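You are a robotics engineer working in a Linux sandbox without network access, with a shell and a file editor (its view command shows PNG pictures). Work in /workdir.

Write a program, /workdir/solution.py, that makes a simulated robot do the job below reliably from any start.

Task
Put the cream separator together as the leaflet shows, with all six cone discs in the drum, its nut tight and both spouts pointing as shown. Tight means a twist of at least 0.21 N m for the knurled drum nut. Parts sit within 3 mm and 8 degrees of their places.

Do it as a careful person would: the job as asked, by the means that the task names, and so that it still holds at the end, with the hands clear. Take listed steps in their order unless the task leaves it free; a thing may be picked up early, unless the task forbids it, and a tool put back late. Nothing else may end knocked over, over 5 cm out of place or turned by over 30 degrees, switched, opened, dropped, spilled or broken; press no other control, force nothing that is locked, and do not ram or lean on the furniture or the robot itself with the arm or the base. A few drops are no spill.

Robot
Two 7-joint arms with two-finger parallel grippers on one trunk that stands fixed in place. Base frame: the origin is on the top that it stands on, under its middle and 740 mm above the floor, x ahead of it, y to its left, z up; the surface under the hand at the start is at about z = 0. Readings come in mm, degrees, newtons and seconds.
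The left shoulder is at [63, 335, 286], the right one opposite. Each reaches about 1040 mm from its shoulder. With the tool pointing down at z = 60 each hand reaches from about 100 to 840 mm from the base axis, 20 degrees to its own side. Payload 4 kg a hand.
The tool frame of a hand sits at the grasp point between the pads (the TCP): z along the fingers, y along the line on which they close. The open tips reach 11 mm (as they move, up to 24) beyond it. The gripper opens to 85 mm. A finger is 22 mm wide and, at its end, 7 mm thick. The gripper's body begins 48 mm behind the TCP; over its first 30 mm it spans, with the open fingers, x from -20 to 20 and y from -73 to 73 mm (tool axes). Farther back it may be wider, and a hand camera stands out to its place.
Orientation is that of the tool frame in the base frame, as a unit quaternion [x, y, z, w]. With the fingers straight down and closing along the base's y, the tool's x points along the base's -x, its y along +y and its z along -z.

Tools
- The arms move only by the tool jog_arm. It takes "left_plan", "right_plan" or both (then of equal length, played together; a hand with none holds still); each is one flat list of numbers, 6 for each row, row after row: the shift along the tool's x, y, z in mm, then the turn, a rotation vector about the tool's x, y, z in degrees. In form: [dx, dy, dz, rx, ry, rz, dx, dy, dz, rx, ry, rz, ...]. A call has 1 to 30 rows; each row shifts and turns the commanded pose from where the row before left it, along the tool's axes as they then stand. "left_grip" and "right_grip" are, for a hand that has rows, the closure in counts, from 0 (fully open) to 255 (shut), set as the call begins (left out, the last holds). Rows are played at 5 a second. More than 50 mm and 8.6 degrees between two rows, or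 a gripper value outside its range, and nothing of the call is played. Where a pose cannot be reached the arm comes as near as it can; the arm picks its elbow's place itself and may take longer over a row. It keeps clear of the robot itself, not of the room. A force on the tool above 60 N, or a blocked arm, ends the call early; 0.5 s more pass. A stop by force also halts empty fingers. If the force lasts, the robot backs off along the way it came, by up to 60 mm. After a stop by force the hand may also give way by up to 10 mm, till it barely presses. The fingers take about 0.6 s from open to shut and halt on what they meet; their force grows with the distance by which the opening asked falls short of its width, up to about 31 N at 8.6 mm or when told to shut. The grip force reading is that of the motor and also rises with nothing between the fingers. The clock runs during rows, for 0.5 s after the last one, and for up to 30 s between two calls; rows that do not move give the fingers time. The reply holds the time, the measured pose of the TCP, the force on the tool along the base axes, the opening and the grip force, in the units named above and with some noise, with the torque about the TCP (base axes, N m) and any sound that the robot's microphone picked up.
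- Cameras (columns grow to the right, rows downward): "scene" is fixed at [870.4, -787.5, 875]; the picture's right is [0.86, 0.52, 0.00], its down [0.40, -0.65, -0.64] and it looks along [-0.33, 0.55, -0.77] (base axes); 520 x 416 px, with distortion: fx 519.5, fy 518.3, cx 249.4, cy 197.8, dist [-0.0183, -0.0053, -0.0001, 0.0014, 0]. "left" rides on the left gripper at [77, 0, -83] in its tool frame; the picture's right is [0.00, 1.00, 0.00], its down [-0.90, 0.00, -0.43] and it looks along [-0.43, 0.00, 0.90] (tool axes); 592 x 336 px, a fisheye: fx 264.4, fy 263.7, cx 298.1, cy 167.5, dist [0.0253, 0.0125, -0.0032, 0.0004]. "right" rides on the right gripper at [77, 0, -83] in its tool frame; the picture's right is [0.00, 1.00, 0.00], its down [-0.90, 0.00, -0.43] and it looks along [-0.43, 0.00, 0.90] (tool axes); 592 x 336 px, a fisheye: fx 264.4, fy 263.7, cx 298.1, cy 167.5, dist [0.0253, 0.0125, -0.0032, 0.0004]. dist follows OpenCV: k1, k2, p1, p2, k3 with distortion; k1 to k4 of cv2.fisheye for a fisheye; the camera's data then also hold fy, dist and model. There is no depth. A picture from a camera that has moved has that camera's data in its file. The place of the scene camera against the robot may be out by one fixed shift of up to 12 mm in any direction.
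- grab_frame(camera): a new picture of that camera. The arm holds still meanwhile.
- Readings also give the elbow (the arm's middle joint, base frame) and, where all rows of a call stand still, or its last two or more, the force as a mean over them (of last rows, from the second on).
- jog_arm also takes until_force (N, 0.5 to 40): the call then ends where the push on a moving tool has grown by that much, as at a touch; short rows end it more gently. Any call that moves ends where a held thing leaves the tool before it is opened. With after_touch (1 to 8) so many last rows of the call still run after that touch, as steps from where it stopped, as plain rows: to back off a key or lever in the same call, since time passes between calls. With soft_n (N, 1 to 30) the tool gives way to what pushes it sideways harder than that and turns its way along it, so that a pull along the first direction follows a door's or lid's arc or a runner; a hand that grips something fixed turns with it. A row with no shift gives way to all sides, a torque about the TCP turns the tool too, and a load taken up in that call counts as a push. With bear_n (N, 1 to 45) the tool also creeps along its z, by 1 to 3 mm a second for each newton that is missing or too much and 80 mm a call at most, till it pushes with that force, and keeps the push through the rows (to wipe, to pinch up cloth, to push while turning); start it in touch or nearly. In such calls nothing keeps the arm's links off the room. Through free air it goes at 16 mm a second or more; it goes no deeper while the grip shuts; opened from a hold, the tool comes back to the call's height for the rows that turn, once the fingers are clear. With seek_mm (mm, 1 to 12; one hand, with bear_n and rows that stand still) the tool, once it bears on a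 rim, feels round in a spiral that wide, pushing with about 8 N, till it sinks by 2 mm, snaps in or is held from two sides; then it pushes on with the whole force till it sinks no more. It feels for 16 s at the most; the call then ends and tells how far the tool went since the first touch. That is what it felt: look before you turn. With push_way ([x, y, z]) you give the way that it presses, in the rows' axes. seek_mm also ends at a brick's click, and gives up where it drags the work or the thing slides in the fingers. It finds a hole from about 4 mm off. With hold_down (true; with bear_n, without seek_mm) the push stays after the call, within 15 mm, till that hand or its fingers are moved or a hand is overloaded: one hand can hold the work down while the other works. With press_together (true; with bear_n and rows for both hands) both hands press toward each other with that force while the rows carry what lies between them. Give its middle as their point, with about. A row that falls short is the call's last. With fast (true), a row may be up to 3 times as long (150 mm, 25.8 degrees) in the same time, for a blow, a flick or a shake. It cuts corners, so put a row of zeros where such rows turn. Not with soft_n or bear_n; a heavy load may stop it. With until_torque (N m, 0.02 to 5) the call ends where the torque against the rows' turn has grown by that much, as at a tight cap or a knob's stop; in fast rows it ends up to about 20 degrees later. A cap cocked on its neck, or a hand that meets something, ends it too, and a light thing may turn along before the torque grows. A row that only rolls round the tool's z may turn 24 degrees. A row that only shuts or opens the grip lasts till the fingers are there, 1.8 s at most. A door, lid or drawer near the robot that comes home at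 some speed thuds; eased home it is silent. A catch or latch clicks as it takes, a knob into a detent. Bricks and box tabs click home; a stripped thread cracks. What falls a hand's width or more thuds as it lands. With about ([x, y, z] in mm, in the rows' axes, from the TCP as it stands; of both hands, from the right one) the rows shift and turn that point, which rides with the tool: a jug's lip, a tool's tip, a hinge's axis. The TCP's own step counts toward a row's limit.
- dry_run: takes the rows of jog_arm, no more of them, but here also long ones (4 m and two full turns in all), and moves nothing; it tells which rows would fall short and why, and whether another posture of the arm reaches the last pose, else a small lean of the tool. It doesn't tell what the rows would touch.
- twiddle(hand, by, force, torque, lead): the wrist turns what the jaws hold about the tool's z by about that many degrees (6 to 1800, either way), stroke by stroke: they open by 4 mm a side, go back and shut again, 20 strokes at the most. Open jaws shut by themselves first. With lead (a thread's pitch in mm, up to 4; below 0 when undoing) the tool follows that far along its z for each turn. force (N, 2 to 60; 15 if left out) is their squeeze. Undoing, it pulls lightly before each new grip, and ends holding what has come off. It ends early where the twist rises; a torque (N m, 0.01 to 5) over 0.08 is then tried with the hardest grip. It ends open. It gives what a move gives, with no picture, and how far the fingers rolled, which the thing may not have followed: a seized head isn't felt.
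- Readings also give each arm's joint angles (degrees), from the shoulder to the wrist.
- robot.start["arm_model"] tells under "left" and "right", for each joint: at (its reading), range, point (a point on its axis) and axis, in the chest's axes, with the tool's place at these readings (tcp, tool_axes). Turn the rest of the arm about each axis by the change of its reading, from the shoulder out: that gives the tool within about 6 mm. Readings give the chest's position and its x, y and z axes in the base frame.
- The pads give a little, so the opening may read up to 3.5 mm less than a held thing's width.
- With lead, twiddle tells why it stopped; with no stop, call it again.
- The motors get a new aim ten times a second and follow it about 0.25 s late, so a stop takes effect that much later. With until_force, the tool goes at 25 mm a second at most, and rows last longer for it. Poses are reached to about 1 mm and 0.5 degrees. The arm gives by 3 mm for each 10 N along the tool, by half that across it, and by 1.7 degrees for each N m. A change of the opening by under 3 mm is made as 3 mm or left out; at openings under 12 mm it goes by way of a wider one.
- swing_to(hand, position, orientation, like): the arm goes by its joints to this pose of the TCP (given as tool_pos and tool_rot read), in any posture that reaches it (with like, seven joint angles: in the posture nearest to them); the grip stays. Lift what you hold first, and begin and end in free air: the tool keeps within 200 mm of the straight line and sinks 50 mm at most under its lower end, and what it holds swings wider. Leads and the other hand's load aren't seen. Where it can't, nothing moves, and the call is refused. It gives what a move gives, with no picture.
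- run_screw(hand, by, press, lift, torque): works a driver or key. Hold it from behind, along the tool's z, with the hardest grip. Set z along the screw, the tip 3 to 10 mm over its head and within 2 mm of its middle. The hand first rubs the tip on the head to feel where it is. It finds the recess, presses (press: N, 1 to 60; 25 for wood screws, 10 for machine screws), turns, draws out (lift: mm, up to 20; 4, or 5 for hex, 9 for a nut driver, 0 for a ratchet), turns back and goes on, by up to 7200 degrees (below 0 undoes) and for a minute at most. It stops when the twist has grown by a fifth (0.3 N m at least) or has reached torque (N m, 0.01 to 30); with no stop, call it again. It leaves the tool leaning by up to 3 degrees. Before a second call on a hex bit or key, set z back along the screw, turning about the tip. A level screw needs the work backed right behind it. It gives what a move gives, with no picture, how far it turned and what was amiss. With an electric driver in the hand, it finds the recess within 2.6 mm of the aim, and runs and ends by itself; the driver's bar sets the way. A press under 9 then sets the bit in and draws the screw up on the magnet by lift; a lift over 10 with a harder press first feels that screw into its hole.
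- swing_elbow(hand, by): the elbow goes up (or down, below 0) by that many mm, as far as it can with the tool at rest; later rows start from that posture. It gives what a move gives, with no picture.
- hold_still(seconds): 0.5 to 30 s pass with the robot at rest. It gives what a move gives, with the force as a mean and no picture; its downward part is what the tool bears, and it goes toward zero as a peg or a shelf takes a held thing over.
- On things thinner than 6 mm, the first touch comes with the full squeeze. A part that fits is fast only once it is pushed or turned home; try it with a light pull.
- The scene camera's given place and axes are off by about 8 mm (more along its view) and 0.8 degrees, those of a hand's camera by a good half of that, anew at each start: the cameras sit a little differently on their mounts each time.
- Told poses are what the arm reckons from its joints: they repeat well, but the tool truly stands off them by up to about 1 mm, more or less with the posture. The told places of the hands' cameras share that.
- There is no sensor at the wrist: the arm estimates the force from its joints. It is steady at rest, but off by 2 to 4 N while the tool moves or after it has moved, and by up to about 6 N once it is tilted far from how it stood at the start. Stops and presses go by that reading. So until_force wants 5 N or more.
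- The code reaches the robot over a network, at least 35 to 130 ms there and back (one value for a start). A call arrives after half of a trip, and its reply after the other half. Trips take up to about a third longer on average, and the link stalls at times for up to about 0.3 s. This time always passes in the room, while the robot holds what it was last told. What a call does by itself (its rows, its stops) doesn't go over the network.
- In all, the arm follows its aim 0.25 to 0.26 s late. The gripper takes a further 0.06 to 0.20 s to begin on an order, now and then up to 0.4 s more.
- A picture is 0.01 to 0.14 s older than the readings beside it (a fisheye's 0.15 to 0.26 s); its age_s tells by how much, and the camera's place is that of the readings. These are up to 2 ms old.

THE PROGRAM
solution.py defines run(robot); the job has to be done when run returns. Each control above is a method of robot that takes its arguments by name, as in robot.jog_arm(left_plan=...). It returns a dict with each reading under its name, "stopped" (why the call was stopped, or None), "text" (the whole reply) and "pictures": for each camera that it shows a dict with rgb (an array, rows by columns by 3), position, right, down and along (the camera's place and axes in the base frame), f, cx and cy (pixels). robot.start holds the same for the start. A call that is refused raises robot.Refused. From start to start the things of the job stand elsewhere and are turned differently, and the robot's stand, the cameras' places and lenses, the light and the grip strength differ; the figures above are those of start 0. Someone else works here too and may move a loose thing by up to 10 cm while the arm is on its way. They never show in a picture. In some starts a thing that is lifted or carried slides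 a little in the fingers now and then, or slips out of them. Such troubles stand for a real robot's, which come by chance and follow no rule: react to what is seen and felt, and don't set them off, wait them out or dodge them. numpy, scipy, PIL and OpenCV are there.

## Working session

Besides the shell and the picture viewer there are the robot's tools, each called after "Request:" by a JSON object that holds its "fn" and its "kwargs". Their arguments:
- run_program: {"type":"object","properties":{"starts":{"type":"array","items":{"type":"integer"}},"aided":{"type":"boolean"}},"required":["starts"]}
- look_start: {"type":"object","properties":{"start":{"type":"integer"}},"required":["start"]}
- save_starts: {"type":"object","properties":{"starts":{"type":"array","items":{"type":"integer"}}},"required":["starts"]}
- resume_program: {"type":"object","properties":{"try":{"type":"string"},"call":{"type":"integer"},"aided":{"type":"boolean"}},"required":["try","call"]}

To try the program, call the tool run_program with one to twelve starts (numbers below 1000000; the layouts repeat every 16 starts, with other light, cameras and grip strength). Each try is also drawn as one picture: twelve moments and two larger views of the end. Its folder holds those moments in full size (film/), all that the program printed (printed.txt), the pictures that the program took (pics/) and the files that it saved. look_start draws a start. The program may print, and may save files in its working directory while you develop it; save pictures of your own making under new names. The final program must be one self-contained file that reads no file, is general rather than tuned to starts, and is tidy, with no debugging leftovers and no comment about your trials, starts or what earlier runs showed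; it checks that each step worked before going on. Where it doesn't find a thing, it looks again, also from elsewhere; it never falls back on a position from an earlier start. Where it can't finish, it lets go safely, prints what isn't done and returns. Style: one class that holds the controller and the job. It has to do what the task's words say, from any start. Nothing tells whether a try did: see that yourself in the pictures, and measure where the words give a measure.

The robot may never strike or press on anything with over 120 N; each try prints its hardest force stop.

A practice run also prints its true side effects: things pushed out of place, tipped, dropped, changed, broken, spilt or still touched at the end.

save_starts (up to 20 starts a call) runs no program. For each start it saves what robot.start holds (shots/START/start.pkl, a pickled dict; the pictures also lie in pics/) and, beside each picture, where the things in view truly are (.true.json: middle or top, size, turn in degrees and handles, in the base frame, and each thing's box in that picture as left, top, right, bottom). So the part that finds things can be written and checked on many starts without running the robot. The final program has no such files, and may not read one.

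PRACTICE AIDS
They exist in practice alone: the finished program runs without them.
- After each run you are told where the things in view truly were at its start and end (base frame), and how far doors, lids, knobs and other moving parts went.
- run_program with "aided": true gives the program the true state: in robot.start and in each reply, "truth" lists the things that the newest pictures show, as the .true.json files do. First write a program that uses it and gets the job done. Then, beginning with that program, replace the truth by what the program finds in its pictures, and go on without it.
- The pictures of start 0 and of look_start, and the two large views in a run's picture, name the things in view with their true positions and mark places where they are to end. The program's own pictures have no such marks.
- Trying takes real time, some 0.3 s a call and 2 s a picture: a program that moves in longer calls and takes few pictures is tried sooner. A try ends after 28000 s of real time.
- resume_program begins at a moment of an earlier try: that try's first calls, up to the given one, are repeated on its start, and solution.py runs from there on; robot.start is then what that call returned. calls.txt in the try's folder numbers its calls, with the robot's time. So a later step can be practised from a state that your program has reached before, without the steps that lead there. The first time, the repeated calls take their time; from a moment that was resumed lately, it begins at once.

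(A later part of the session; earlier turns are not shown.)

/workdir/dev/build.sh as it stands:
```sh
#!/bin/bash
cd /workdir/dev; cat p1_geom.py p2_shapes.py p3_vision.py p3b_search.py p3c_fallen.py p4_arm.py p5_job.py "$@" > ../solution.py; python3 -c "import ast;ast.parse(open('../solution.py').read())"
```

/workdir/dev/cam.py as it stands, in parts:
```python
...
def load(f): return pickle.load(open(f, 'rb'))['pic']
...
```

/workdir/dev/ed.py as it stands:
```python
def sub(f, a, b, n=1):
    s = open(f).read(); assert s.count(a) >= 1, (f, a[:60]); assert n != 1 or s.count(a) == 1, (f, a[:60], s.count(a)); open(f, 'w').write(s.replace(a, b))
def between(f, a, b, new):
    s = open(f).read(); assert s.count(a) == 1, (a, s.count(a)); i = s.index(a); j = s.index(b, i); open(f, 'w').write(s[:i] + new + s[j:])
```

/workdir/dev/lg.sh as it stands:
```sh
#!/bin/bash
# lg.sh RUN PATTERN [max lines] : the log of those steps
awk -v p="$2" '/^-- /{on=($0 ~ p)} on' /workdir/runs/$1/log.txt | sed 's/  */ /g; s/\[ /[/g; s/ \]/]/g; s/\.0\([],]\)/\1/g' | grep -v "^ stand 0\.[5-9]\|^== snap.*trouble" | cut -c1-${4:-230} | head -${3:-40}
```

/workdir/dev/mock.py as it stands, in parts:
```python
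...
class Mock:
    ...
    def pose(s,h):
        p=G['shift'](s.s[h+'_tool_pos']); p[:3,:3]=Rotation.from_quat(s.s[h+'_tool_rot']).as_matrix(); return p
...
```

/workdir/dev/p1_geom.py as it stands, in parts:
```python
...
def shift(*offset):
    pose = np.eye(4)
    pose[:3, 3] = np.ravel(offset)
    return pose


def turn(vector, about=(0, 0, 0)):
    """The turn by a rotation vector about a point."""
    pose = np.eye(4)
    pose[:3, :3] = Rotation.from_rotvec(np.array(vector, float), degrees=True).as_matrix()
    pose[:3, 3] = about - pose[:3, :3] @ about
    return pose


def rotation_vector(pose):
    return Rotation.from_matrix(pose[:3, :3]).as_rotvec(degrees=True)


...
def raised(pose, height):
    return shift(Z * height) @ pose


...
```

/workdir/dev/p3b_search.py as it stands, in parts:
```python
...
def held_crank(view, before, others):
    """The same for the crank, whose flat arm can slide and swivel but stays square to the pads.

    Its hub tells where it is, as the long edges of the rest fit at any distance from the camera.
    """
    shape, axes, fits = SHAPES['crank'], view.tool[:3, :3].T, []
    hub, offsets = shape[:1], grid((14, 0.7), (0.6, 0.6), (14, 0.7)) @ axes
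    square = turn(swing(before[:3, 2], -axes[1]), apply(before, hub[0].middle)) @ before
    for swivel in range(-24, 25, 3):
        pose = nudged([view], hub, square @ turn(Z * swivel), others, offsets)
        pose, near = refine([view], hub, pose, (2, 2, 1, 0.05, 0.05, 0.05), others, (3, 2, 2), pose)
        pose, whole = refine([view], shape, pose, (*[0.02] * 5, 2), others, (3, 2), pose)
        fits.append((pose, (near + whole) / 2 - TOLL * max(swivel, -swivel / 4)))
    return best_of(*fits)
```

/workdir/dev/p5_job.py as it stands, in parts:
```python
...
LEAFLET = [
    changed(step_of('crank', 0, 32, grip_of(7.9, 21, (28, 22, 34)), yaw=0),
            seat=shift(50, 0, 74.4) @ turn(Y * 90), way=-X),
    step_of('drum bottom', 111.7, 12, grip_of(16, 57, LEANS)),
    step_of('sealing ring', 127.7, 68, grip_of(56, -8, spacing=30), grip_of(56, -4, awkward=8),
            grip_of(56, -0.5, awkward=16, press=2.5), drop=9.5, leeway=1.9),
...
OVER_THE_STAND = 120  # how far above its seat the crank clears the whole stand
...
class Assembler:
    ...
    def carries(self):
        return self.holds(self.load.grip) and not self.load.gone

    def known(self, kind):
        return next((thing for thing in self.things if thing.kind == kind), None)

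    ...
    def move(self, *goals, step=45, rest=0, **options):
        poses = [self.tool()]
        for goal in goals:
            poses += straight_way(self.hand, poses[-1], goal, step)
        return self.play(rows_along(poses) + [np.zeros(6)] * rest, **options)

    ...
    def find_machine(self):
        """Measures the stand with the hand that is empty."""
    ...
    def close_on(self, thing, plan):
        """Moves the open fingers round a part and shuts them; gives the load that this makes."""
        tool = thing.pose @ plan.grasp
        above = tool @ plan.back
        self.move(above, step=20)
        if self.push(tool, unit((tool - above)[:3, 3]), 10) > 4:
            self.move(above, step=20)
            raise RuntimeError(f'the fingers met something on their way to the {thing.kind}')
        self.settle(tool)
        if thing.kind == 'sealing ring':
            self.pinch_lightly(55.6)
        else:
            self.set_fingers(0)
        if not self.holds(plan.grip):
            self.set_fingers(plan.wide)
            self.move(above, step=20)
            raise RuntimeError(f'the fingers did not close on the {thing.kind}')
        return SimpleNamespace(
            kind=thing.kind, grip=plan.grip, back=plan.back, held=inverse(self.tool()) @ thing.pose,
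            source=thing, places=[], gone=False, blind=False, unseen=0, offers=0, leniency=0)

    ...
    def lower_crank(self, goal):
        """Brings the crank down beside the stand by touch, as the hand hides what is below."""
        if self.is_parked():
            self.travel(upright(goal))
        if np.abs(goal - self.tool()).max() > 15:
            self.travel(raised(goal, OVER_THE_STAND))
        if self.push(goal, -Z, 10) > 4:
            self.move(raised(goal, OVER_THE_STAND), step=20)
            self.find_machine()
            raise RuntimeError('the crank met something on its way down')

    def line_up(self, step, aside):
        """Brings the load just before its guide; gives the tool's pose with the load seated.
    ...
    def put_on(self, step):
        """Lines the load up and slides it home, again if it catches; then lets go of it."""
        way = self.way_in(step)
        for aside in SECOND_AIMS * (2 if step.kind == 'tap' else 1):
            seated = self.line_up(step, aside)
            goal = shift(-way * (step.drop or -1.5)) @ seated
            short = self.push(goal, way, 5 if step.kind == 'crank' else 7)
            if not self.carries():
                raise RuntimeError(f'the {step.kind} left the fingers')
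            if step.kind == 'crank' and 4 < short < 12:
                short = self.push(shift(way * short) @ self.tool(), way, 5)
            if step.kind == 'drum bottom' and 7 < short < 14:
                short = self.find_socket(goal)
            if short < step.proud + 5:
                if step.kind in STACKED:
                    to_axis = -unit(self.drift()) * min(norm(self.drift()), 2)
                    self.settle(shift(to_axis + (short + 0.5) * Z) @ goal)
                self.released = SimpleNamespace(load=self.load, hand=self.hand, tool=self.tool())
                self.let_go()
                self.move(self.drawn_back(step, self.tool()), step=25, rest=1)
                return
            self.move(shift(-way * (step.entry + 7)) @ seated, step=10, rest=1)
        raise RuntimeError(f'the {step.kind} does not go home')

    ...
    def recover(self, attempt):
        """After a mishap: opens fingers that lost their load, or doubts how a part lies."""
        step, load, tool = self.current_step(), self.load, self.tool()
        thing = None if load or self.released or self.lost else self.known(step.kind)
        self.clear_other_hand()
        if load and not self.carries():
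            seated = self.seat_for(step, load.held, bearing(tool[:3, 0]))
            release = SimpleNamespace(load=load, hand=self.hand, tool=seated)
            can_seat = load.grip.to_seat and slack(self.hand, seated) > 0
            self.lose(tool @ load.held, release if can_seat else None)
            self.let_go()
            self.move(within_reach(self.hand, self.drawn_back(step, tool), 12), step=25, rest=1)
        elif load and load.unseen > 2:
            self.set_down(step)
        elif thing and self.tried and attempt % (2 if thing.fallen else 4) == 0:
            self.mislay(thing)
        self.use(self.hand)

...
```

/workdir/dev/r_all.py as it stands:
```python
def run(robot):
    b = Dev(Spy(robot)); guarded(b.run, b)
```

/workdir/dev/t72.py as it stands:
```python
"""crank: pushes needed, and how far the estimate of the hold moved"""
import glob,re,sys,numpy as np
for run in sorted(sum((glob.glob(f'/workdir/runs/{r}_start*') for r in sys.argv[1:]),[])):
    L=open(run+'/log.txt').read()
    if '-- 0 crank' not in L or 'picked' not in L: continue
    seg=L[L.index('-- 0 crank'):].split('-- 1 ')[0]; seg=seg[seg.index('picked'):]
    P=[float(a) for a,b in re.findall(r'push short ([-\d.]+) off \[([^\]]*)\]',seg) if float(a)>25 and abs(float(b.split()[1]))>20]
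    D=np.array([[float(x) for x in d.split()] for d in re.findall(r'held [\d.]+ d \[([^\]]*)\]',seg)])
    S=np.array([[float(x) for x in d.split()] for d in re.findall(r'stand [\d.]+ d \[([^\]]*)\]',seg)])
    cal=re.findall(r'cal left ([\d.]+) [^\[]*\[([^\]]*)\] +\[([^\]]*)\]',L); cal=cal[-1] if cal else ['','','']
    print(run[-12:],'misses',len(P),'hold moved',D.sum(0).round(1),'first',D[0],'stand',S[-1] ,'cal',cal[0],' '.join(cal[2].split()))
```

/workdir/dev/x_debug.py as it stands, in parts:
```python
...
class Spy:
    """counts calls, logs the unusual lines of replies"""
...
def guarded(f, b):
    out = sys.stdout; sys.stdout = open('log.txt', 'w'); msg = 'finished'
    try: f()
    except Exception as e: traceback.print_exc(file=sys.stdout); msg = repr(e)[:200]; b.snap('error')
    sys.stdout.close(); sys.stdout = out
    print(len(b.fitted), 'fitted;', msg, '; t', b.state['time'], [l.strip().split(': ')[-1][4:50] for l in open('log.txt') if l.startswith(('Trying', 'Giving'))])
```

```bash
cd /workdir/dev; export OMP_NUM_THREADS=1 OPENBLAS_NUM_THREADS=1; python3 - <<'E'
from ed import *
sub('p3b_search.py','''    Its hub tells where it is, as the long edges of the rest fit at any distance from the camera.
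''','''    Its hub tells where it is, as the long edges of the rest fit at any distance from the camera.
    Swivelled one way it hardly looks different, so that way pays the higher toll.
''')
sub('p5_job.py','''            source=thing, places=[], gone=False, blind=False, unseen=0, offers=0, leniency=0)''','''            source=thing, places=[], gone=False, blind=False, unseen=0, offers=0, jams=0,
            leniency=0)''')
sub('p5_job.py','''        raise RuntimeError(f'the {step.kind} does not go home')''','''        self.load.jams += 1
        raise RuntimeError(f'the {step.kind} does not go home')''')
sub('p5_job.py','''        elif load and load.unseen > 2:''','''        elif load and (load.unseen > 2 or load.jams > 1):''')
sub('p5_job.py','''        """After a mishap: opens fingers that lost their load, or doubts how a part lies."""''','''        """After a mishap: opens fingers that lost their load, or doubts a grip or a part's pose."""''')
E
cat > e26.py <<'E'
class Off(Dev):
    """the belief about the held crank is spoilt; in some starts it is set down once as if jammed"""
    def pick(s, step):
        super().pick(step)
        if step.kind == 'crank' and not s.spoilt:
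            s.spoilt = True
            d = shift(s.rng.uniform(-5, 5), 0, s.rng.uniform(-7, 4)) @ turn(Y * s.rng.uniform(-6, 6), np.array([0, 0, 15.]))
            s.load.held = d @ s.load.held; print('  SPOILT', d[:3, 3], rotation_vector(d))
    def put_on(s, step):
        if s.jam and step.kind == 'crank':
            s.jam = False; s.line_up(step, (0, 0)); s.load.jams = 2
            raise RuntimeError('the crank is said to jam')
        super().put_on(step)
def run(robot):
    b = Off(Spy(robot)); b.spoilt = False
    b.rng = np.random.default_rng(int(abs(robot.start['right_joint angles'][0] * 1000 + robot.start['pictures']['scene']['f'] * 100)))
    b.jam = b.rng.uniform() < 0.5
    LEAFLET[:] = [LEAFLET[k] for k in (0, 1)]
    guarded(b.run, b)
E
./build.sh x_debug.py r_all.py; timeout 300 python3 mock.py 6 | tail -3; ./build.sh x_debug.py e26.py
```

```text
17 fitted; finished ; t 454.20000000000005 ['skim milk spout needed another grip.']
```

Request:
{"fn": "run_program", "kwargs": {"starts": [251,252,253,254,255,256,257,258]}}

```text
start 251: the program ran to its end; ended at 220 s after 92 calls; force stops 0; side effects: none; picture: runs/068_start251/film.png
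truly, at the start (base frame, mm): separator stand middle [520.0, -75.0, 62.0], turned 90.0 degrees; crank middle [453.0, 138.0, 21.0], turned 93.0 degrees; drum bottom middle [545.0, -500.0, 42.0], turned 56.0 degrees; sealing ring middle [505.0, -320.0, 24.0], turned 90.0 degrees; cone disc middle [665.0, -405.0, 29.0], turned 90.0 degrees; cone disc middle [665.0, -320.0, 29.0], turned 90.0 degrees; cone disc middle [665.0, -235.0, 29.0], turned 90.0 degrees; cone disc middle [585.0, -405.0, 29.0], turned 90.0 degrees; cone disc middle [585.0, -320.0, 29.0], turned 90.0 degrees; cone disc middle [585.0, -235.0, 29.0], turned 90.0 degrees; drum hood middle [505.0, -235.0, 35.0], turned 90.0 degrees; skim milk spout middle [696.0, -84.0, 34.0], turned -133.0 degrees; cream spout middle [556.0, 176.0, 31.0], turned 143.0 degrees; float chamber middle [712.0, 272.0, 31.0], turned -62.0 degrees; float middle [429.0, -481.0, 14.0], turned 57.0 degrees; milk tank middle [509.0, 417.0, 48.0], turned 122.0 degrees
truly, at the end (base frame, mm): separator stand middle [520.0, -75.0, 62.0], turned 90.0 degrees; crank middle [520.0, -2.0, 47.0], turned 90.0 degrees; drum bottom middle [520.0, -86.0, 154.0], turned 90.0 degrees; sealing ring middle [505.0, -320.0, 24.0], turned 90.0 degrees; cone disc middle [665.0, -405.0, 29.0], turned 90.0 degrees; cone disc middle [665.0, -320.0, 29.0], turned 90.0 degrees; cone disc middle [665.0, -235.0, 29.0], turned 90.0 degrees; cone disc middle [585.0, -405.0, 29.0], turned 90.0 degrees; cone disc middle [585.0, -320.0, 29.0], turned 90.0 degrees; cone disc middle [585.0, -235.0, 29.0], turned 90.0 degrees; drum hood middle [505.0, -235.0, 35.0], turned 90.0 degrees; skim milk spout middle [696.0, -84.0, 34.0], turned -133.0 degrees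; cream spout middle [556.0, 176.0, 31.0], turned 143.0 degrees; float chamber middle [712.0, 272.0, 31.0], turned -62.0 degrees; float middle [429.0, -481.0, 14.0], turned 57.0 degrees; milk tank middle [509.0, 417.0, 48.0], turned 122.0 degrees
2 fitted; finished ; t 220.0 ['crank is said to jam.']

start 252: the program ran to its end; ended at 220 s after 102 calls; force stops 0; side effects: none; picture: runs/068_start252/film.png
truly, at the start (base frame, mm): separator stand middle [529.0, 26.0, 62.0], turned 86.0 degrees; crank middle [430.0, 251.0, 21.0], turned 90.0 degrees; drum bottom middle [574.0, -398.0, 42.0], turned -52.0 degrees; sealing ring middle [505.0, -220.0, 24.0], turned 90.0 degrees; cone disc middle [665.0, -305.0, 29.0], turned 90.0 degrees; cone disc middle [665.0, -220.0, 29.0], turned 90.0 degrees; cone disc middle [665.0, -135.0, 29.0], turned 90.0 degrees; cone disc middle [585.0, -305.0, 29.0], turned 90.0 degrees; cone disc middle [585.0, -220.0, 29.0], turned 90.0 degrees; cone disc middle [585.0, -135.0, 29.0], turned 90.0 degrees; drum hood middle [364.0, 94.0, 25.0], turned 24.0 degrees; skim milk spout middle [639.0, 279.0, 44.0], turned 40.0 degrees; cream spout middle [534.0, 285.0, 31.0], turned 140.0 degrees; float chamber middle [680.0, 492.0, 28.0], turned -143.0 degrees; float middle [455.0, -382.0, 14.0], turned 14.0 degrees; milk tank middle [477.0, 480.0, 53.0], turned 8.0 degrees
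truly, at the end (base frame, mm): separator stand middle [529.0, 26.0, 62.0], turned 86.0 degrees; crank middle [534.0, 98.0, 47.0], turned 86.0 degrees; drum bottom middle [528.0, 15.0, 154.0], turned -11.0 degrees; sealing ring middle [505.0, -220.0, 24.0], turned 90.0 degrees; cone disc middle [665.0, -305.0, 29.0], turned 90.0 degrees; cone disc middle [665.0, -220.0, 29.0], turned 90.0 degrees; cone disc middle [665.0, -135.0, 29.0], turned 90.0 degrees; cone disc middle [585.0, -305.0, 29.0], turned 90.0 degrees; cone disc middle [585.0, -220.0, 29.0], turned 90.0 degrees; cone disc middle [585.0, -135.0, 29.0], turned 90.0 degrees; drum hood middle [364.0, 94.0, 25.0], turned 24.0 degrees; skim milk spout middle [639.0, 279.0, 44.0], turned 40.0 degrees; cream spout middle [534.0, 285.0, 31.0], turned 140.0 degrees; float chamber middle [680.0, 492.0, 28.0], turned -143.0 degrees; float middle [455.0, -382.0, 14.0], turned 14.0 degrees; milk tank middle [477.0, 480.0, 53.0], turned 8.0 degrees
2 fitted; finished ; t 219.8 ['crank is said to jam.']

start 253: the program ran to its end; ended at 160 s after 70 calls; force stops 0; side effects: none; picture: runs/068_start253/film.png
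truly, at the start (base frame, mm): separator stand middle [520.0, -175.0, 62.0], turned 90.0 degrees; crank middle [434.0, 34.0, 21.0], turned 92.0 degrees; drum bottom middle [512.0, -603.0, 42.0], turned -6.0 degrees; sealing ring middle [503.0, -447.0, 24.0], turned 96.0 degrees; cone disc middle [671.0, -515.0, 29.0], turned 96.0 degrees; cone disc middle [662.0, -430.0, 29.0], turned 96.0 degrees; cone disc middle [654.0, -346.0, 29.0], turned 96.0 degrees; cone disc middle [592.0, -523.0, 29.0], turned 96.0 degrees; cone disc middle [583.0, -439.0, 29.0], turned 96.0 degrees; cone disc middle [574.0, -354.0, 29.0], turned 96.0 degrees; drum hood middle [686.0, -139.0, 25.0], turned -30.0 degrees; skim milk spout middle [642.0, 68.0, 44.0], turned 42.0 degrees; cream spout middle [537.0, 71.0, 31.0], turned 142.0 degrees; float chamber middle [683.0, 230.0, 31.0], turned 77.0 degrees; float middle [649.0, -255.0, 14.0], turned -116.0 degrees; milk tank middle [383.0, 280.0, 49.0], turned -129.0 degrees
truly, at the end (base frame, mm): separator stand middle [520.0, -175.0, 62.0], turned 90.0 degrees; crank middle [520.0, -102.0, 47.0], turned 90.0 degrees; drum bottom middle [520.0, -186.0, 154.0], turned 3.0 degrees; sealing ring middle [503.0, -447.0, 24.0], turned 96.0 degrees; cone disc middle [671.0, -515.0, 29.0], turned 96.0 degrees; cone disc middle [662.0, -430.0, 29.0], turned 96.0 degrees; cone disc middle [654.0, -346.0, 29.0], turned 96.0 degrees; cone disc middle [592.0, -523.0, 29.0], turned 96.0 degrees; cone disc middle [583.0, -439.0, 29.0], turned 96.0 degrees; cone disc middle [574.0, -354.0, 29.0], turned 96.0 degrees; drum hood middle [686.0, -139.0, 25.0], turned -30.0 degrees; skim milk spout middle [642.0, 68.0, 44.0], turned 42.0 degrees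; cream spout middle [537.0, 71.0, 31.0], turned 142.0 degrees; float chamber middle [683.0, 230.0, 31.0], turned 77.0 degrees; float middle [649.0, -255.0, 14.0], turned -116.0 degrees; milk tank middle [383.0, 280.0, 49.0], turned -129.0 degrees
2 fitted; finished ; t 159.7 []

start 254: the program ran to its end; ended at 157 s after 71 calls; force stops 0; side effects: none; picture: runs/068_start254/film.png
truly, at the start (base frame, mm): separator stand middle [518.0, -127.0, 62.0], turned 96.0 degrees; crank middle [435.0, 108.0, 21.0], turned 83.0 degrees; drum bottom middle [626.0, -534.0, 42.0], turned -5.0 degrees; sealing ring middle [502.0, -350.0, 24.0], turned 89.0 degrees; cone disc middle [661.0, -436.0, 29.0], turned 89.0 degrees; cone disc middle [662.0, -351.0, 29.0], turned 89.0 degrees; cone disc middle [663.0, -266.0, 29.0], turned 89.0 degrees; cone disc middle [581.0, -436.0, 29.0], turned 89.0 degrees; cone disc middle [582.0, -351.0, 29.0], turned 89.0 degrees; cone disc middle [583.0, -266.0, 29.0], turned 89.0 degrees; drum hood middle [655.0, -55.0, 25.0], turned 144.0 degrees; skim milk spout middle [646.0, 112.0, 44.0], turned 33.0 degrees; cream spout middle [543.0, 130.0, 31.0], turned 133.0 degrees; float chamber middle [627.0, 319.0, 31.0], turned -99.0 degrees; float middle [437.0, -549.0, 14.0], turned -179.0 degrees; milk tank middle [446.0, 362.0, 51.0], turned -58.0 degrees
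truly, at the end (base frame, mm): separator stand middle [518.0, -127.0, 62.0], turned 96.0 degrees; crank middle [510.0, -54.0, 47.0], turned 96.0 degrees; drum bottom middle [519.0, -138.0, 154.0], turned 5.0 degrees; sealing ring middle [502.0, -350.0, 24.0], turned 89.0 degrees; cone disc middle [661.0, -436.0, 29.0], turned 89.0 degrees; cone disc middle [662.0, -351.0, 29.0], turned 89.0 degrees; cone disc middle [663.0, -266.0, 29.0], turned 89.0 degrees; cone disc middle [581.0, -436.0, 29.0], turned 89.0 degrees; cone disc middle [582.0, -351.0, 29.0], turned 89.0 degrees; cone disc middle [583.0, -266.0, 29.0], turned 89.0 degrees; drum hood middle [655.0, -55.0, 25.0], turned 144.0 degrees; skim milk spout middle [646.0, 112.0, 44.0], turned 33.0 degrees; cream spout middle [543.0, 130.0, 31.0], turned 133.0 degrees; float chamber middle [627.0, 319.0, 31.0], turned -99.0 degrees; float middle [437.0, -549.0, 14.0], turned -179.0 degrees; milk tank middle [446.0, 362.0, 51.0], turned -58.0 degrees
2 fitted; finished ; t 156.9 []

start 255: the program ran to its end; ended at 159 s after 68 calls; force stops 0; side effects: none; picture: runs/068_start255/film.png
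truly, at the start (base frame, mm): separator stand middle [530.0, -77.0, 62.0], turned 91.0 degrees; crank middle [442.0, 132.0, 21.0], turned 91.0 degrees; drum bottom middle [680.0, -448.0, 42.0], turned -178.0 degrees; sealing ring middle [509.0, -300.0, 24.0], turned 93.0 degrees; cone disc middle [673.0, -377.0, 29.0], turned 93.0 degrees; cone disc middle [669.0, -292.0, 29.0], turned 93.0 degrees; cone disc middle [665.0, -207.0, 29.0], turned 93.0 degrees; cone disc middle [593.0, -381.0, 29.0], turned 93.0 degrees; cone disc middle [589.0, -296.0, 29.0], turned 93.0 degrees; cone disc middle [585.0, -211.0, 29.0], turned 93.0 degrees; drum hood middle [505.0, -215.0, 35.0], turned 93.0 degrees; skim milk spout middle [650.0, 165.0, 44.0], turned 41.0 degrees; cream spout middle [545.0, 168.0, 31.0], turned 141.0 degrees; float chamber middle [650.0, 352.0, 31.0], turned 23.0 degrees; float middle [357.0, 18.0, 14.0], turned -101.0 degrees; milk tank middle [487.0, 412.0, 48.0], turned -103.0 degrees
truly, at the end (base frame, mm): separator stand middle [530.0, -77.0, 62.0], turned 91.0 degrees; crank middle [529.0, -4.0, 47.0], turned 91.0 degrees; drum bottom middle [531.0, -88.0, 154.0], turned -176.0 degrees; sealing ring middle [509.0, -300.0, 24.0], turned 93.0 degrees; cone disc middle [673.0, -377.0, 29.0], turned 93.0 degrees; cone disc middle [669.0, -292.0, 29.0], turned 93.0 degrees; cone disc middle [665.0, -207.0, 29.0], turned 93.0 degrees; cone disc middle [593.0, -381.0, 29.0], turned 93.0 degrees; cone disc middle [589.0, -296.0, 29.0], turned 93.0 degrees; cone disc middle [585.0, -211.0, 29.0], turned 93.0 degrees; drum hood middle [505.0, -215.0, 35.0], turned 93.0 degrees; skim milk spout middle [650.0, 165.0, 44.0], turned 41.0 degrees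; cream spout middle [545.0, 168.0, 31.0], turned 141.0 degrees; float chamber middle [650.0, 352.0, 31.0], turned 23.0 degrees; float middle [357.0, 18.0, 14.0], turned -101.0 degrees; milk tank middle [487.0, 412.0, 48.0], turned -103.0 degrees
2 fitted; finished ; t 159.0 []

start 256: the program ran to its end; ended at 424 s after 168 calls; force stops 0; side effects: none; picture: runs/068_start256/film.png
truly, at the start (base frame, mm): separator stand middle [526.0, -178.0, 62.0], turned 91.0 degrees; crank middle [452.0, 44.0, 21.0], turned 87.0 degrees; drum bottom middle [412.0, -549.0, 42.0], turned 146.0 degrees; sealing ring middle [500.0, -405.0, 24.0], turned 91.0 degrees; cone disc middle [661.0, -488.0, 29.0], turned 91.0 degrees; cone disc middle [660.0, -403.0, 29.0], turned 91.0 degrees; cone disc middle [660.0, -318.0, 29.0], turned 91.0 degrees; cone disc middle [581.0, -489.0, 29.0], turned 91.0 degrees; cone disc middle [580.0, -404.0, 29.0], turned 91.0 degrees; cone disc middle [580.0, -319.0, 29.0], turned 91.0 degrees; drum hood middle [676.0, -172.0, 25.0], turned 36.0 degrees; skim milk spout middle [662.0, 62.0, 44.0], turned 37.0 degrees; cream spout middle [558.0, 73.0, 31.0], turned 137.0 degrees; float chamber middle [665.0, 268.0, 31.0], turned 156.0 degrees; float middle [494.0, -491.0, 24.0], turned 74.0 degrees; milk tank middle [460.0, 303.0, 51.0], turned -130.0 degrees
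truly, at the end (base frame, mm): separator stand middle [526.0, -178.0, 62.0], turned 91.0 degrees; crank middle [525.0, -106.0, 47.0], turned 91.0 degrees; drum bottom middle [526.0, -189.0, 154.0], turned 174.0 degrees; sealing ring middle [500.0, -405.0, 24.0], turned 91.0 degrees; cone disc middle [661.0, -488.0, 29.0], turned 91.0 degrees; cone disc middle [660.0, -403.0, 29.0], turned 91.0 degrees; cone disc middle [660.0, -318.0, 29.0], turned 91.0 degrees; cone disc middle [581.0, -489.0, 29.0], turned 91.0 degrees; cone disc middle [580.0, -404.0, 29.0], turned 91.0 degrees; cone disc middle [580.0, -319.0, 29.0], turned 91.0 degrees; drum hood middle [676.0, -172.0, 25.0], turned 36.0 degrees; skim milk spout middle [662.0, 62.0, 44.0], turned 37.0 degrees; cream spout middle [558.0, 73.0, 31.0], turned 137.0 degrees; float chamber middle [665.0, 268.0, 31.0], turned 156.0 degrees; float middle [494.0, -491.0, 24.0], turned 74.0 degrees; milk tank middle [460.0, 303.0, 51.0], turned -130.0 degrees
2 fitted; finished ; t 424.4 ['crank is said to jam.', 'crank met something on its way down.', 'crank needed another grip.', 'left arm was stopped on its way.']

start 257: the program ran to its end; ended at 150 s after 67 calls; force stops 0; side effects: none; picture: runs/068_start257/film.png
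truly, at the start (base frame, mm): separator stand middle [550.0, -74.0, 62.0], turned 89.0 degrees; crank middle [422.0, 150.0, 21.0], turned 90.0 degrees; drum bottom middle [558.0, -480.0, 42.0], turned -127.0 degrees; sealing ring middle [523.0, -315.0, 24.0], turned 90.0 degrees; cone disc middle [683.0, -401.0, 29.0], turned 90.0 degrees; cone disc middle [683.0, -316.0, 29.0], turned 90.0 degrees; cone disc middle [684.0, -231.0, 29.0], turned 90.0 degrees; cone disc middle [603.0, -400.0, 29.0], turned 90.0 degrees; cone disc middle [603.0, -315.0, 29.0], turned 90.0 degrees; cone disc middle [604.0, -230.0, 29.0], turned 90.0 degrees; drum hood middle [696.0, -22.0, 25.0], turned 45.0 degrees; skim milk spout middle [631.0, 178.0, 44.0], turned 40.0 degrees; cream spout middle [526.0, 184.0, 31.0], turned 140.0 degrees; float chamber middle [601.0, 351.0, 31.0], turned -105.0 degrees; float middle [415.0, -364.0, 24.0], turned -144.0 degrees; milk tank middle [367.0, 368.0, 50.0], turned 2.0 degrees
truly, at the end (base frame, mm): separator stand middle [550.0, -74.0, 62.0], turned 89.0 degrees; crank middle [551.0, -1.0, 47.0], turned 89.0 degrees; drum bottom middle [550.0, -85.0, 154.0], turned -85.0 degrees; sealing ring middle [523.0, -315.0, 24.0], turned 90.0 degrees; cone disc middle [683.0, -401.0, 29.0], turned 90.0 degrees; cone disc middle [683.0, -316.0, 29.0], turned 90.0 degrees; cone disc middle [684.0, -231.0, 29.0], turned 90.0 degrees; cone disc middle [603.0, -400.0, 29.0], turned 90.0 degrees; cone disc middle [603.0, -315.0, 29.0], turned 90.0 degrees; cone disc middle [604.0, -230.0, 29.0], turned 90.0 degrees; drum hood middle [696.0, -22.0, 25.0], turned 45.0 degrees; skim milk spout middle [631.0, 178.0, 44.0], turned 40.0 degrees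; cream spout middle [526.0, 184.0, 31.0], turned 140.0 degrees; float chamber middle [601.0, 351.0, 31.0], turned -105.0 degrees; float middle [415.0, -364.0, 24.0], turned -144.0 degrees; milk tank middle [367.0, 368.0, 50.0], turned 2.0 degrees
2 fitted; finished ; t 150.1 []

start 258: the program ran to its end; ended at 172 s after 77 calls; force stops 0; side effects: none; picture: runs/068_start258/film.png
truly, at the start (base frame, mm): separator stand middle [520.0, -175.0, 62.0], turned 90.0 degrees; crank middle [421.0, 56.0, 21.0], turned 80.0 degrees; drum bottom middle [496.0, -570.0, 44.0], turned -130.0 degrees; sealing ring middle [505.0, -420.0, 24.0], turned 90.0 degrees; cone disc middle [665.0, -505.0, 29.0], turned 90.0 degrees; cone disc middle [665.0, -420.0, 29.0], turned 90.0 degrees; cone disc middle [665.0, -335.0, 29.0], turned 90.0 degrees; cone disc middle [585.0, -505.0, 29.0], turned 90.0 degrees; cone disc middle [585.0, -420.0, 29.0], turned 90.0 degrees; cone disc middle [585.0, -335.0, 29.0], turned 90.0 degrees; drum hood middle [422.0, -446.0, 35.0], turned 23.0 degrees; skim milk spout middle [632.0, 48.0, 44.0], turned 30.0 degrees; cream spout middle [529.0, 72.0, 31.0], turned 130.0 degrees; float chamber middle [700.0, 283.0, 27.0], turned 91.0 degrees; float middle [588.0, -604.0, 14.0], turned 74.0 degrees; milk tank middle [483.0, 271.0, 53.0], turned 172.0 degrees
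truly, at the end (base frame, mm): separator stand middle [520.0, -175.0, 62.0], turned 90.0 degrees; crank middle [520.0, -102.0, 47.0], turned 90.0 degrees; drum bottom middle [520.0, -186.0, 154.0], turned 2.0 degrees; sealing ring middle [505.0, -420.0, 24.0], turned 90.0 degrees; cone disc middle [665.0, -505.0, 29.0], turned 90.0 degrees; cone disc middle [665.0, -420.0, 29.0], turned 90.0 degrees; cone disc middle [665.0, -335.0, 29.0], turned 90.0 degrees; cone disc middle [585.0, -505.0, 29.0], turned 90.0 degrees; cone disc middle [585.0, -420.0, 29.0], turned 90.0 degrees; cone disc middle [585.0, -335.0, 29.0], turned 90.0 degrees; drum hood middle [422.0, -446.0, 35.0], turned 23.0 degrees; skim milk spout middle [632.0, 48.0, 44.0], turned 30.0 degrees; cream spout middle [529.0, 72.0, 31.0], turned 130.0 degrees; float chamber middle [700.0, 283.0, 27.0], turned 91.0 degrees; float middle [588.0, -604.0, 14.0], turned 74.0 degrees; milk tank middle [483.0, 271.0, 53.0], turned 172.0 degrees
2 fitted; finished ; t 172.1 []
```

```bash
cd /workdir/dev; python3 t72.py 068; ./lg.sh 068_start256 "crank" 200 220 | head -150
```

```text
068_start251 misses 0 hold moved [ 0.9 -0.9 -0.5] first [-0.3 -0.2 -3.4] stand [-0.   0.3 -0.2] cal 0.56 2.54 1.68 1.44
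068_start252 misses 3 hold moved [ 0.1 -1.2 -4.5] first [ 0.6 -0.5 -3.9] stand [ 0.1  0.8 -0.3] cal 0.52 -2.19 -2.76 5.33
068_start253 misses 0 hold moved [-4.3  0.1  2.3] first [-4.3  0.1  2.2] stand [-0.1  0.8 -0.3] cal 0.53 1.48 0.04 -5.09
068_start254 misses 0 hold moved [-4.3 -1.  -1.8] first [-4.4 -1.  -1.7] stand [ 0.2 -0.2 -0.1] cal 0.54 -0.32 -1. 6.68
068_start255 misses 0 hold moved [ 3.3 -0.5  0.1] first [ 3.2 -0.5  0.4] stand [0.8 0.3 0.3] cal 0.53 6.91 1.73 3.19
068_start256 misses 0 hold moved [-2.5 -0.2  6. ] first [-1.8 -0.   2.1] stand [ 0.   0.2 -0.1] cal 0.50 0.95 2.72 2.97
068_start257 misses 0 hold moved [-3.3  0.  -0.2] first [-3.   0.  -0.8] stand [ 0.8 -0.3 -0. ] cal 0.54 -2.24 0.46 -3.85
068_start258 misses 0 hold moved [-0.1  0.2  5.8] first [0.  0.2 5.7] stand [ 0.4  0.2 -0.1] cal 0.55 -0.74 2.39 0.54
-- 0 crank
 plan left merit 52.6 wide 26 grip 7.9/21 lean 90 [455.2 30.3 42.6] z[-26.9 1.1] yaw -2.4
 fit crank 0.86 [476.6 9.2 20.7] z[2.5 57.2] yaw 177.5
 moved 1.1 loc p0032_l_crank []
 push short -0.5 off [-0.7 0.8 -0.5] F [-0.2, -2.2, -2.3] n 34
 shut 8.0
 picked l pos [457.4, 31.3, 75] open 8.0 41.3 q [23, 58, -13, 63, -2, 83, -29] elb -5 n 38
 SPOILT [1.1 0. 0.13] [0. 3.95 0.]
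 push short 0.5 off [-0.8 0.1 0.5] F [-0.9, 3.2, -0.3] n 41
 held 0.62 d [-1.8 -0. 2.1] [0.2 -4. 0.4] open 8.0 p0042_l_crank [] [523.2 -91.9 77.2]
 held 0.63 d [-0.1 0. 0.2] [-0. -0.1 0.] open 8.0 p0045_l_crank [] [523.8 -100.2 74.3]
Trying again: the crank is said to jam.
 trouble l pos [501.7, -80.6, 53.7] open 8.0 42.0 q [80, 60, 18, 104, 95, 42, -164] elb -8 n 45
 []
 SET DOWN
 plan right merit 52.0 wide 26 grip 7.9/21 lean 90 [353.4 -79.1 32.6] z[-26.9 -0.] yaw -0.0
 place [375. -100. 10.7] z[0. 57.3] yaw 180.0 tilt 90 tool [354. -79.4 33.4] z[-26.9 -0.] yaw 0.0
 ![48] stopped in row 6 (left hand): touch
 push short 7.7 off [0.5 0.2 7.7] F [-0.5, -0.7, -1.4] n 48
-- 0 crank
 plan right merit 52.0 wide 26 grip 7.9/21 lean 90 [353.4 -79.1 32.6] z[-26.9 -0.] yaw -0.0
 fit crank 0.87 [375.3 -99.9 10.8] z[-0.1 57.3] yaw -179.9
 moved 0.3 loc p0053_r_crank []
 push short -0.9 off [-0.8 0.4 -0.9] F [1.5, -0.1, 0.6] n 55
 shut 8.0
 picked r pos [353.5, -79.2, 65.5] open 8.0 41.5 q [31, 45, 3, 93, -16, 66, -18] elb 1 n 58
 ![61] heard: thud | stopped in row 4 (right hand): the held thing left the tool; the commanded pose is now the measured one
 push short 105.3 off [-0. -1. 105.3] F [1, -1.2, 3.6] n 61
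 ![65] right hand out of reach, approached as far as the arm can: row 1
Trying again: the crank met something on its way down.
 trouble r pos [468.2, -449.8, 300.9] open 0.0 33.7 q [-54, 26, -57, 86, -157, -79, 174] elb -24 n 68
 []
 unfold r pos [468.1, -450, 345.9] open 20.0 0.0 q [-56, 27, -65, 79, -155, -88, 172] elb -31 n 70
 unfolded r pos [470.1, -450.3, 300.4] open 20.0 0.1 q [-1, 17, 20, 88, -6, 75, 22] elb -3 n 71
-- 0 crank
 HUNT [497. -471. 291.]
 anyhow e18 0.28 [746. -699. 9.] tilt 89
 anyhow e18 0.29 [726. -745. 13.] tilt 91
 anyhow e18 0.21 [686. -747. 10.] tilt 93
 anyhow e18 0.22 [686. -743. 11.] tilt 88
 anyhow e18 0.38 [770. -450. 14.] tilt 90
 anyhow e18 0.37 [744. -458. 27.] tilt 88
 anyhow e18 0.24 [629. -756. 12.] tilt 87
 anyhow e18 0.23 [755. -421. 10.] tilt 91
 anyhow e10 0.15 [758. -458. 18.] tilt 91
 examined 0.15 p0084_r_crank
 anyhow e10 0.15 [732. -458. 19.] tilt 90
 examined 0.15 p0091_r_crank
 anyhow e36 0.24 [503. -446. 22.] tilt 92
 examined 0.06 p0097_r_crank
 anyhow e36 0.74 [538. -77. 11.] tilt 90
 examined 0.74 p0103_r_crank
 found [513.6 -44.4 11.1] z[57.1 -4.6] yaw -94.6 tilt 90 []
 plan right merit -96.7 wide 39 grip 21.4/54 lean 80 [572. -97.9 31.3] z[-10.9 -14.3] yaw 172.7
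 moved 0.2 loc p0105_r_crank []
 push short -0.8 off [-0.8 -0.9 -0.5] F [3.3, 1.3, 3] n 107
 shut 21.6
 held 0.50 d [-0.5 0.2 0.2] [-0.1 -0.3 0.1] open 21.6 p0112_r_crank [] [514. -44.7 42.9]
 picked r pos [571.3, -98.1, 63.3] open 21.6 41.7 q [27, 60, -2, 55, 9, 80, 142] elb 0 n 112
 meeting left merit 32.4 wide 26 grip 7.9 lean 90 tilts 95 95
 held 0.55 d [-0.2 0.3 1.4] [0.1 -1.2 -0.1] open 21.6 p0115_r_crank [] [410.6 5.8 396.2]
 offered r pos [421.5, -23, 472.4] open 21.6 41.4 q [3, 10, 0, 133, -110, 81, -7] elb 0 n 120
 taker l pos [402, 79.3, 426.2] open 25.6 0.1 q [-12, 16, -2, 139, -99, 89, -83] elb -1 n 120
 offered 0.54 d [-0.7 -0.7 0.9] [-0.2 0.2 2.] p0120_r_crank [] [422.3 0.8 435.6]
 push short 0.1 off [-0.7 -0.1 0.8] F [0.5, 2.7, -1.4] n 122
 shut 8.0
 held 0.65 d [-0. -0.7 -0.4] [0. -0.3 -0.2] open 8.0 p0129_l_crank [] [409.6 5.6 397.3]
 handed l pos [420.7, 23.2, 430.1] open 8.0 42.1 q [-2, 16, -7, 138, -114, 81, -81] elb -1 n 129
Trying again: the crank needed another grip.
 trouble l pos [420.7, 23.2, 430.1] open 8.0 42.1 q [-2, 16, -7, 138, -114, 81, -81] elb -1 n 129
 []
-- 0 crank
 ![130] left hand out of reach, approached as far as the arm can: row 26 (row 26: the arm would meet the robot's body; short by 5.0 mm and 3.0 degrees)
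Trying again: the left arm was stopped on its way.
 trouble l pos [484, -51.3, 234.2] open 8.0 41.9 q [108, 47, 71, 126, -175, 18, 67] elb -92 n 130
 []
 ![133] left hand out of reach, approached as far as the arm can: row 1
 unfold l pos [470.1, 449.9, 301.2] open 8.0 41.3 q [-53, 26, -56, 86, -157, -79, 175] elb -25 n 133
 unfolded l pos [470.1, 449.9, 301.2] open 8.0 41.3 q [-53, 26, -56, 86, -157, -79, 175] elb -25 n 134
-- 0 crank
 push short -1.5 off [-0.2 0.6 -1.5] F [1, 4.5, 1.6] n 138
 held 0.68 d [0.1 -0. 2.3] [0. 1.4 -0.] open 8.0 p0139_l_crank [] [525.8 -91.5 77.]
 held 0.66 d [-0. 0. 0.2] [0. -0.9 0.] open 8.0 p0142_l_crank [] [524.5 -100.4 74.2]
 push short 2.0 off [0.2 2. -0.6] F [-1.8, 8.2, 1.3] n 144
 check 0.63 [-0.1 -0.5 0.7] z[2.4 -0.3] yaw 0.3 misfit 1.5 abs [-0.5 50.8] p0147_l_crank []
== snap 147 t=393.0 cpu=106 crank
```

```bash
cd /workdir/dev; ./lg.sh 068_start252 "crank" 200 200 | head -80; ./lg.sh 068_start251 "crank" 200 200 | head -40
```

```text
-- 0 crank
 plan left merit 51.2 wide 26 grip 7.9/21 lean 90 [434.7 236.4 42.6] z[-26.9 -0.] yaw 0.0
 fit crank 0.88 [457.5 216.7 20.7] z[-0.4 57.3] yaw -179.6
 moved 1.8 loc p0032_l_crank []
 push short 0.4 off [-0.1 0.1 0.4] F [1.2, -0.8, 0.9] n 34
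 shut 8.0
 picked l pos [435.2, 237.7, 75.2] open 8.0 21.7 q [17, 46, 13, 89, -13, 72, 0] elb -3 n 36
 SPOILT [-0.02 0. 3.34] [0. -0.39 0.]
 push short -0.9 off [0.3 -0.9 -0.9] F [-2.3, 0.5, 2.3] n 38
 held 0.57 d [0.6 -0.5 -3.9] [-0. 0.4 -0.1] open 8.0 p0039_l_crank [] [532.2 111.2 80.8]
 held 0.58 d [-0.2 0. 0.3] [-0. 0. -0.] open 8.0 p0041_l_crank [] [534.8 102.5 74.4]
Trying again: the crank is said to jam.
 trouble l pos [513.7, 125.9, 53.5] open 8.0 21.3 q [37, 61, -9, 139, -38, -83, -6] elb -5 n 42
 []
 SET DOWN
 plan right merit -62.6 wide 26 grip 7.9/21 lean 90 [383.7 -2.7 32.7] z[3.7 -21.1] yaw 100.0
 plan left merit 51.2 wide 26 grip 7.9/21 lean 90 [396.9 -20.1 32.6] z[-20.6 17.3] yaw -40.0
 place [400. -50. 10.7] z[36.8 43.9] yaw 140.0 tilt 90 tool [396.4 -20.1 33.2] z[-20.3 17.] yaw -40.0
 ![45] stopped in row 6 (left hand): touch
 push short 8.1 off [-0.1 0.8 8.1] F [-0.7, -0.7, 0.2] n 45
 ![49] left hand out of reach, approached as far as the arm can: row 1
 unfold l pos [469.8, 449.9, 298.8] open 19.6 0.0 q [-53, 26, -57, 86, -157, -79, 174] elb -25 n 49
 unfolded l pos [470.2, 450, 299.9] open 19.6 0.0 q [-31, 18, -21, 86, 6, 76, 9] elb -4 n 50
-- 0 crank
 plan left merit 51.2 wide 26 grip 7.9/21 lean 90 [396.9 -20.1 32.6] z[-20.6 17.3] yaw -40.0
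 fit crank 0.82 [400.5 -49.6 10.7] z[36.5 44.2] yaw 140.4
 moved 0.7 loc p0052_l_crank []
 push short -0.5 off [-0. -0.6 -0.5] F [0.2, -1.6, 0.8] n 54
 shut 8.0
 picked l pos [397, -19.1, 65.2] open 8.0 21.2 q [31, 63, -30, 61, 20, 89, -19] elb -20 n 58
 push short -0.5 off [0. 0.1 -0.5] F [-1, -0.1, 1.2] n 60
 held 0.61 d [-0.2 -0.5 -0.1] [0.3 0. 0.4] open 8.0 p0061_l_crank [] [535.3 112.5 80.1]
 ![63] stopped in row 5 (left hand): touch
 push short 31.4 off [2.1 31.3 0.1] F [-3.3, -0.9, -0.2] n 63
 push short 0.1 off [-0.1 -0.6 0.1] F [-0.1, -2, 0.8] n 65
 held 0.64 d [-0. -0.1 -0.2] [-0. 0.3 -0.] open 8.0 p0066_l_crank [] [534.7 110.5 79.8]
 ![68] stopped in row 4 (left hand): touch
 push short 32.1 off [2.1 32. -0.6] F [-2, -1.5, 0.1] n 68
 push short 0.1 off [0. -0. 0.1] F [-1.3, -0.3, -1] n 70
 held 0.64 d [-0.1 -0.1 -0.4] [-0. 0.8 -0.] open 8.0 p0071_l_crank [] [536.4 110.9 78.8]
 ![74] stopped in row 4 (left hand): touch
 push short 33.1 off [2.7 33. -0.1] F [-3, -1.2, 0.1] n 74
 push short 0.3 off [-0.2 0.1 0.3] F [-3.2, -1, -0.7] n 76
 held 0.65 d [0. -0. -0.2] [0. 0.3 0.] open 8.0 p0077_l_crank [] [534.4 111. 81.2]
 ![79] stopped in row 9 (left hand): touch
 push short 2.6 off [0.2 2.6 -0.9] F [-1.4, 1.3, 0.9] n 79
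 check 0.66 [0.1 -0.3 0.6] z[2.4 -0.3] yaw 0.4 misfit 1.6 abs [3.7 50.9] p0082_l_crank []
== snap 82 t=186.9 cpu=55 crank
-- 0 crank
 plan left merit 52.7 wide 26 grip 7.9/21 lean 90 [458.6 124.3 42.6] z[-26.9 -1.4] yaw 3.0
 fit crank 0.87 [481.3 105.5 20.7] z[-2.9 57.2] yaw -177.1
 moved 1.1 loc p0032_l_crank []
 push short -1.4 off [-0.2 -0.2 -1.4] F [1.1, 0.7, 0.2] n 34
 shut 8.0
 picked l pos [459.6, 125.8, 74.9] open 8.0 22.6 q [26, 52, 12, 76, -18, 79, -11] elb -2 n 38
 SPOILT [0.94 0. 2.46] [0. -2.94 0.]
 push short -2.1 off [0.6 -0.2 -2.1] F [-1.1, 0.4, -1.6] n 41
 held 0.67 d [-0.3 -0.2 -3.4] [0. 2.9 0.] open 8.0 p0042_l_crank [] [516.5 10.8 78.6]
 held 0.70 d [0.1 -0. -0.3] [-0. 0.2 -0.] open 8.0 p0044_l_crank [] [519.5 3.3 74.9]
Trying again: the crank is said to jam.
 trouble l pos [499.1, 23.3, 53.6] open 8.0 22.6 q [71, 57, 13, 124, -59, -52, -7] elb -4 n 45
 []
 SET DOWN
 plan right merit 53.0 wide 26 grip 7.9/21 lean 90 [370. -72.9 32.6] z[-20.6 -17.3] yaw 40.0
 place [400. -75. 10.7] z[-36.8 43.9] yaw -140.0 tilt 90 tool [370.2 -73.2 32.5] z[-20.8 -17.5] yaw 40.0
 ![47] left hand out of reach, approached as far as the arm can: row 1
 ![48] stopped in row 6 (left hand): touch
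 push short 7.6 off [0.2 -0.6 7.6] F [-0.4, 1.9, -1.1] n 48
 ![52] left hand out of reach, approached as far as the arm can: row 1
 unfold l pos [472.6, 451.1, 297.2] open 19.6 0.2 q [-56, 30, -64, 85, -153, -81, 171] elb -35 n 52
 unfolded l pos [470.9, 449.5, 300.8] open 19.6 0.0 q [-33, 19, -23, 86, 7, 76, 8] elb -4 n 53
-- 0 crank
 plan right merit 53.0 wide 26 grip 7.9/21 lean 90 [370. -72.9 32.6] z[-20.6 -17.3] yaw 40.0
 fit crank 0.79 [399.6 -76.6 10.8] z[-37. 43.8] yaw -139.8
 moved 2.0 loc p0055_r_crank []
 push short -0.8 off [-0. 0.5 -0.8] F [0.8, -0.3, -0.3] n 57
 shut 8.0
 picked r pos [369.3, -74.6, 64.5] open 8.0 23.2 q [37, 50, -4, 84, 3, 73, -1] elb 0 n 61
 push short -1.3 off [-0.6 -0.5 -1.3] F [-0.8, 0.5, 1.9] n 63
 held 0.65 d [1. -0.7 3.5] [-0.1 2.5 -0.1] open 8.0 p0064_r_crank [] [522.6 10.7 77.9]
 held 0.67 d [0.1 -0. -0.3] [0. 0.1 0.] open 8.0 p0067_r_crank [] [519.9 1.5 74.7]
 push short 2.5 off [-0.6 2.5 0.1] F [-0.5, 2.8, 0.9] n 68
 check 0.68 [0.2 -0.1 0.7] z[2.2 0.] yaw 0.4 misfit 1.6 abs [0.3 50.6] p0071_r_crank []
== snap 71 t=186.3 cpu=51 crank
```

```bash
cd /workdir/dev; export OMP_NUM_THREADS=1 OPENBLAS_NUM_THREADS=1; python3 - <<'E'
from ed import *
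sub('p5_job.py','''            self.move(raised(goal, OVER_THE_STAND), step=20)
            self.find_machine()
''','''            self.move(raised(goal, OVER_THE_STAND), step=20)
            self.check_load()
            self.find_machine()
''')
sub('p5_job.py','''            if not self.carries():
                raise RuntimeError(f'the {step.kind} left the fingers')
            if step.kind == 'crank' and 4''','''            self.check_load()
            if step.kind == 'crank' and 4''')
sub('p5_job.py','''    def known(self, kind):''','''    def check_load(self):
        if not self.carries():
            raise RuntimeError(f'the {self.load.kind} left the fingers')

    def known(self, kind):''')
E
./build.sh x_debug.py r_all.py; timeout 300 python3 mock.py 6 | tail -3; awk 'length>100' p[1-5]*.py
```

```text
17 fitted; finished ; t 454.20000000000005 ['skim milk spout needed another grip.']
```

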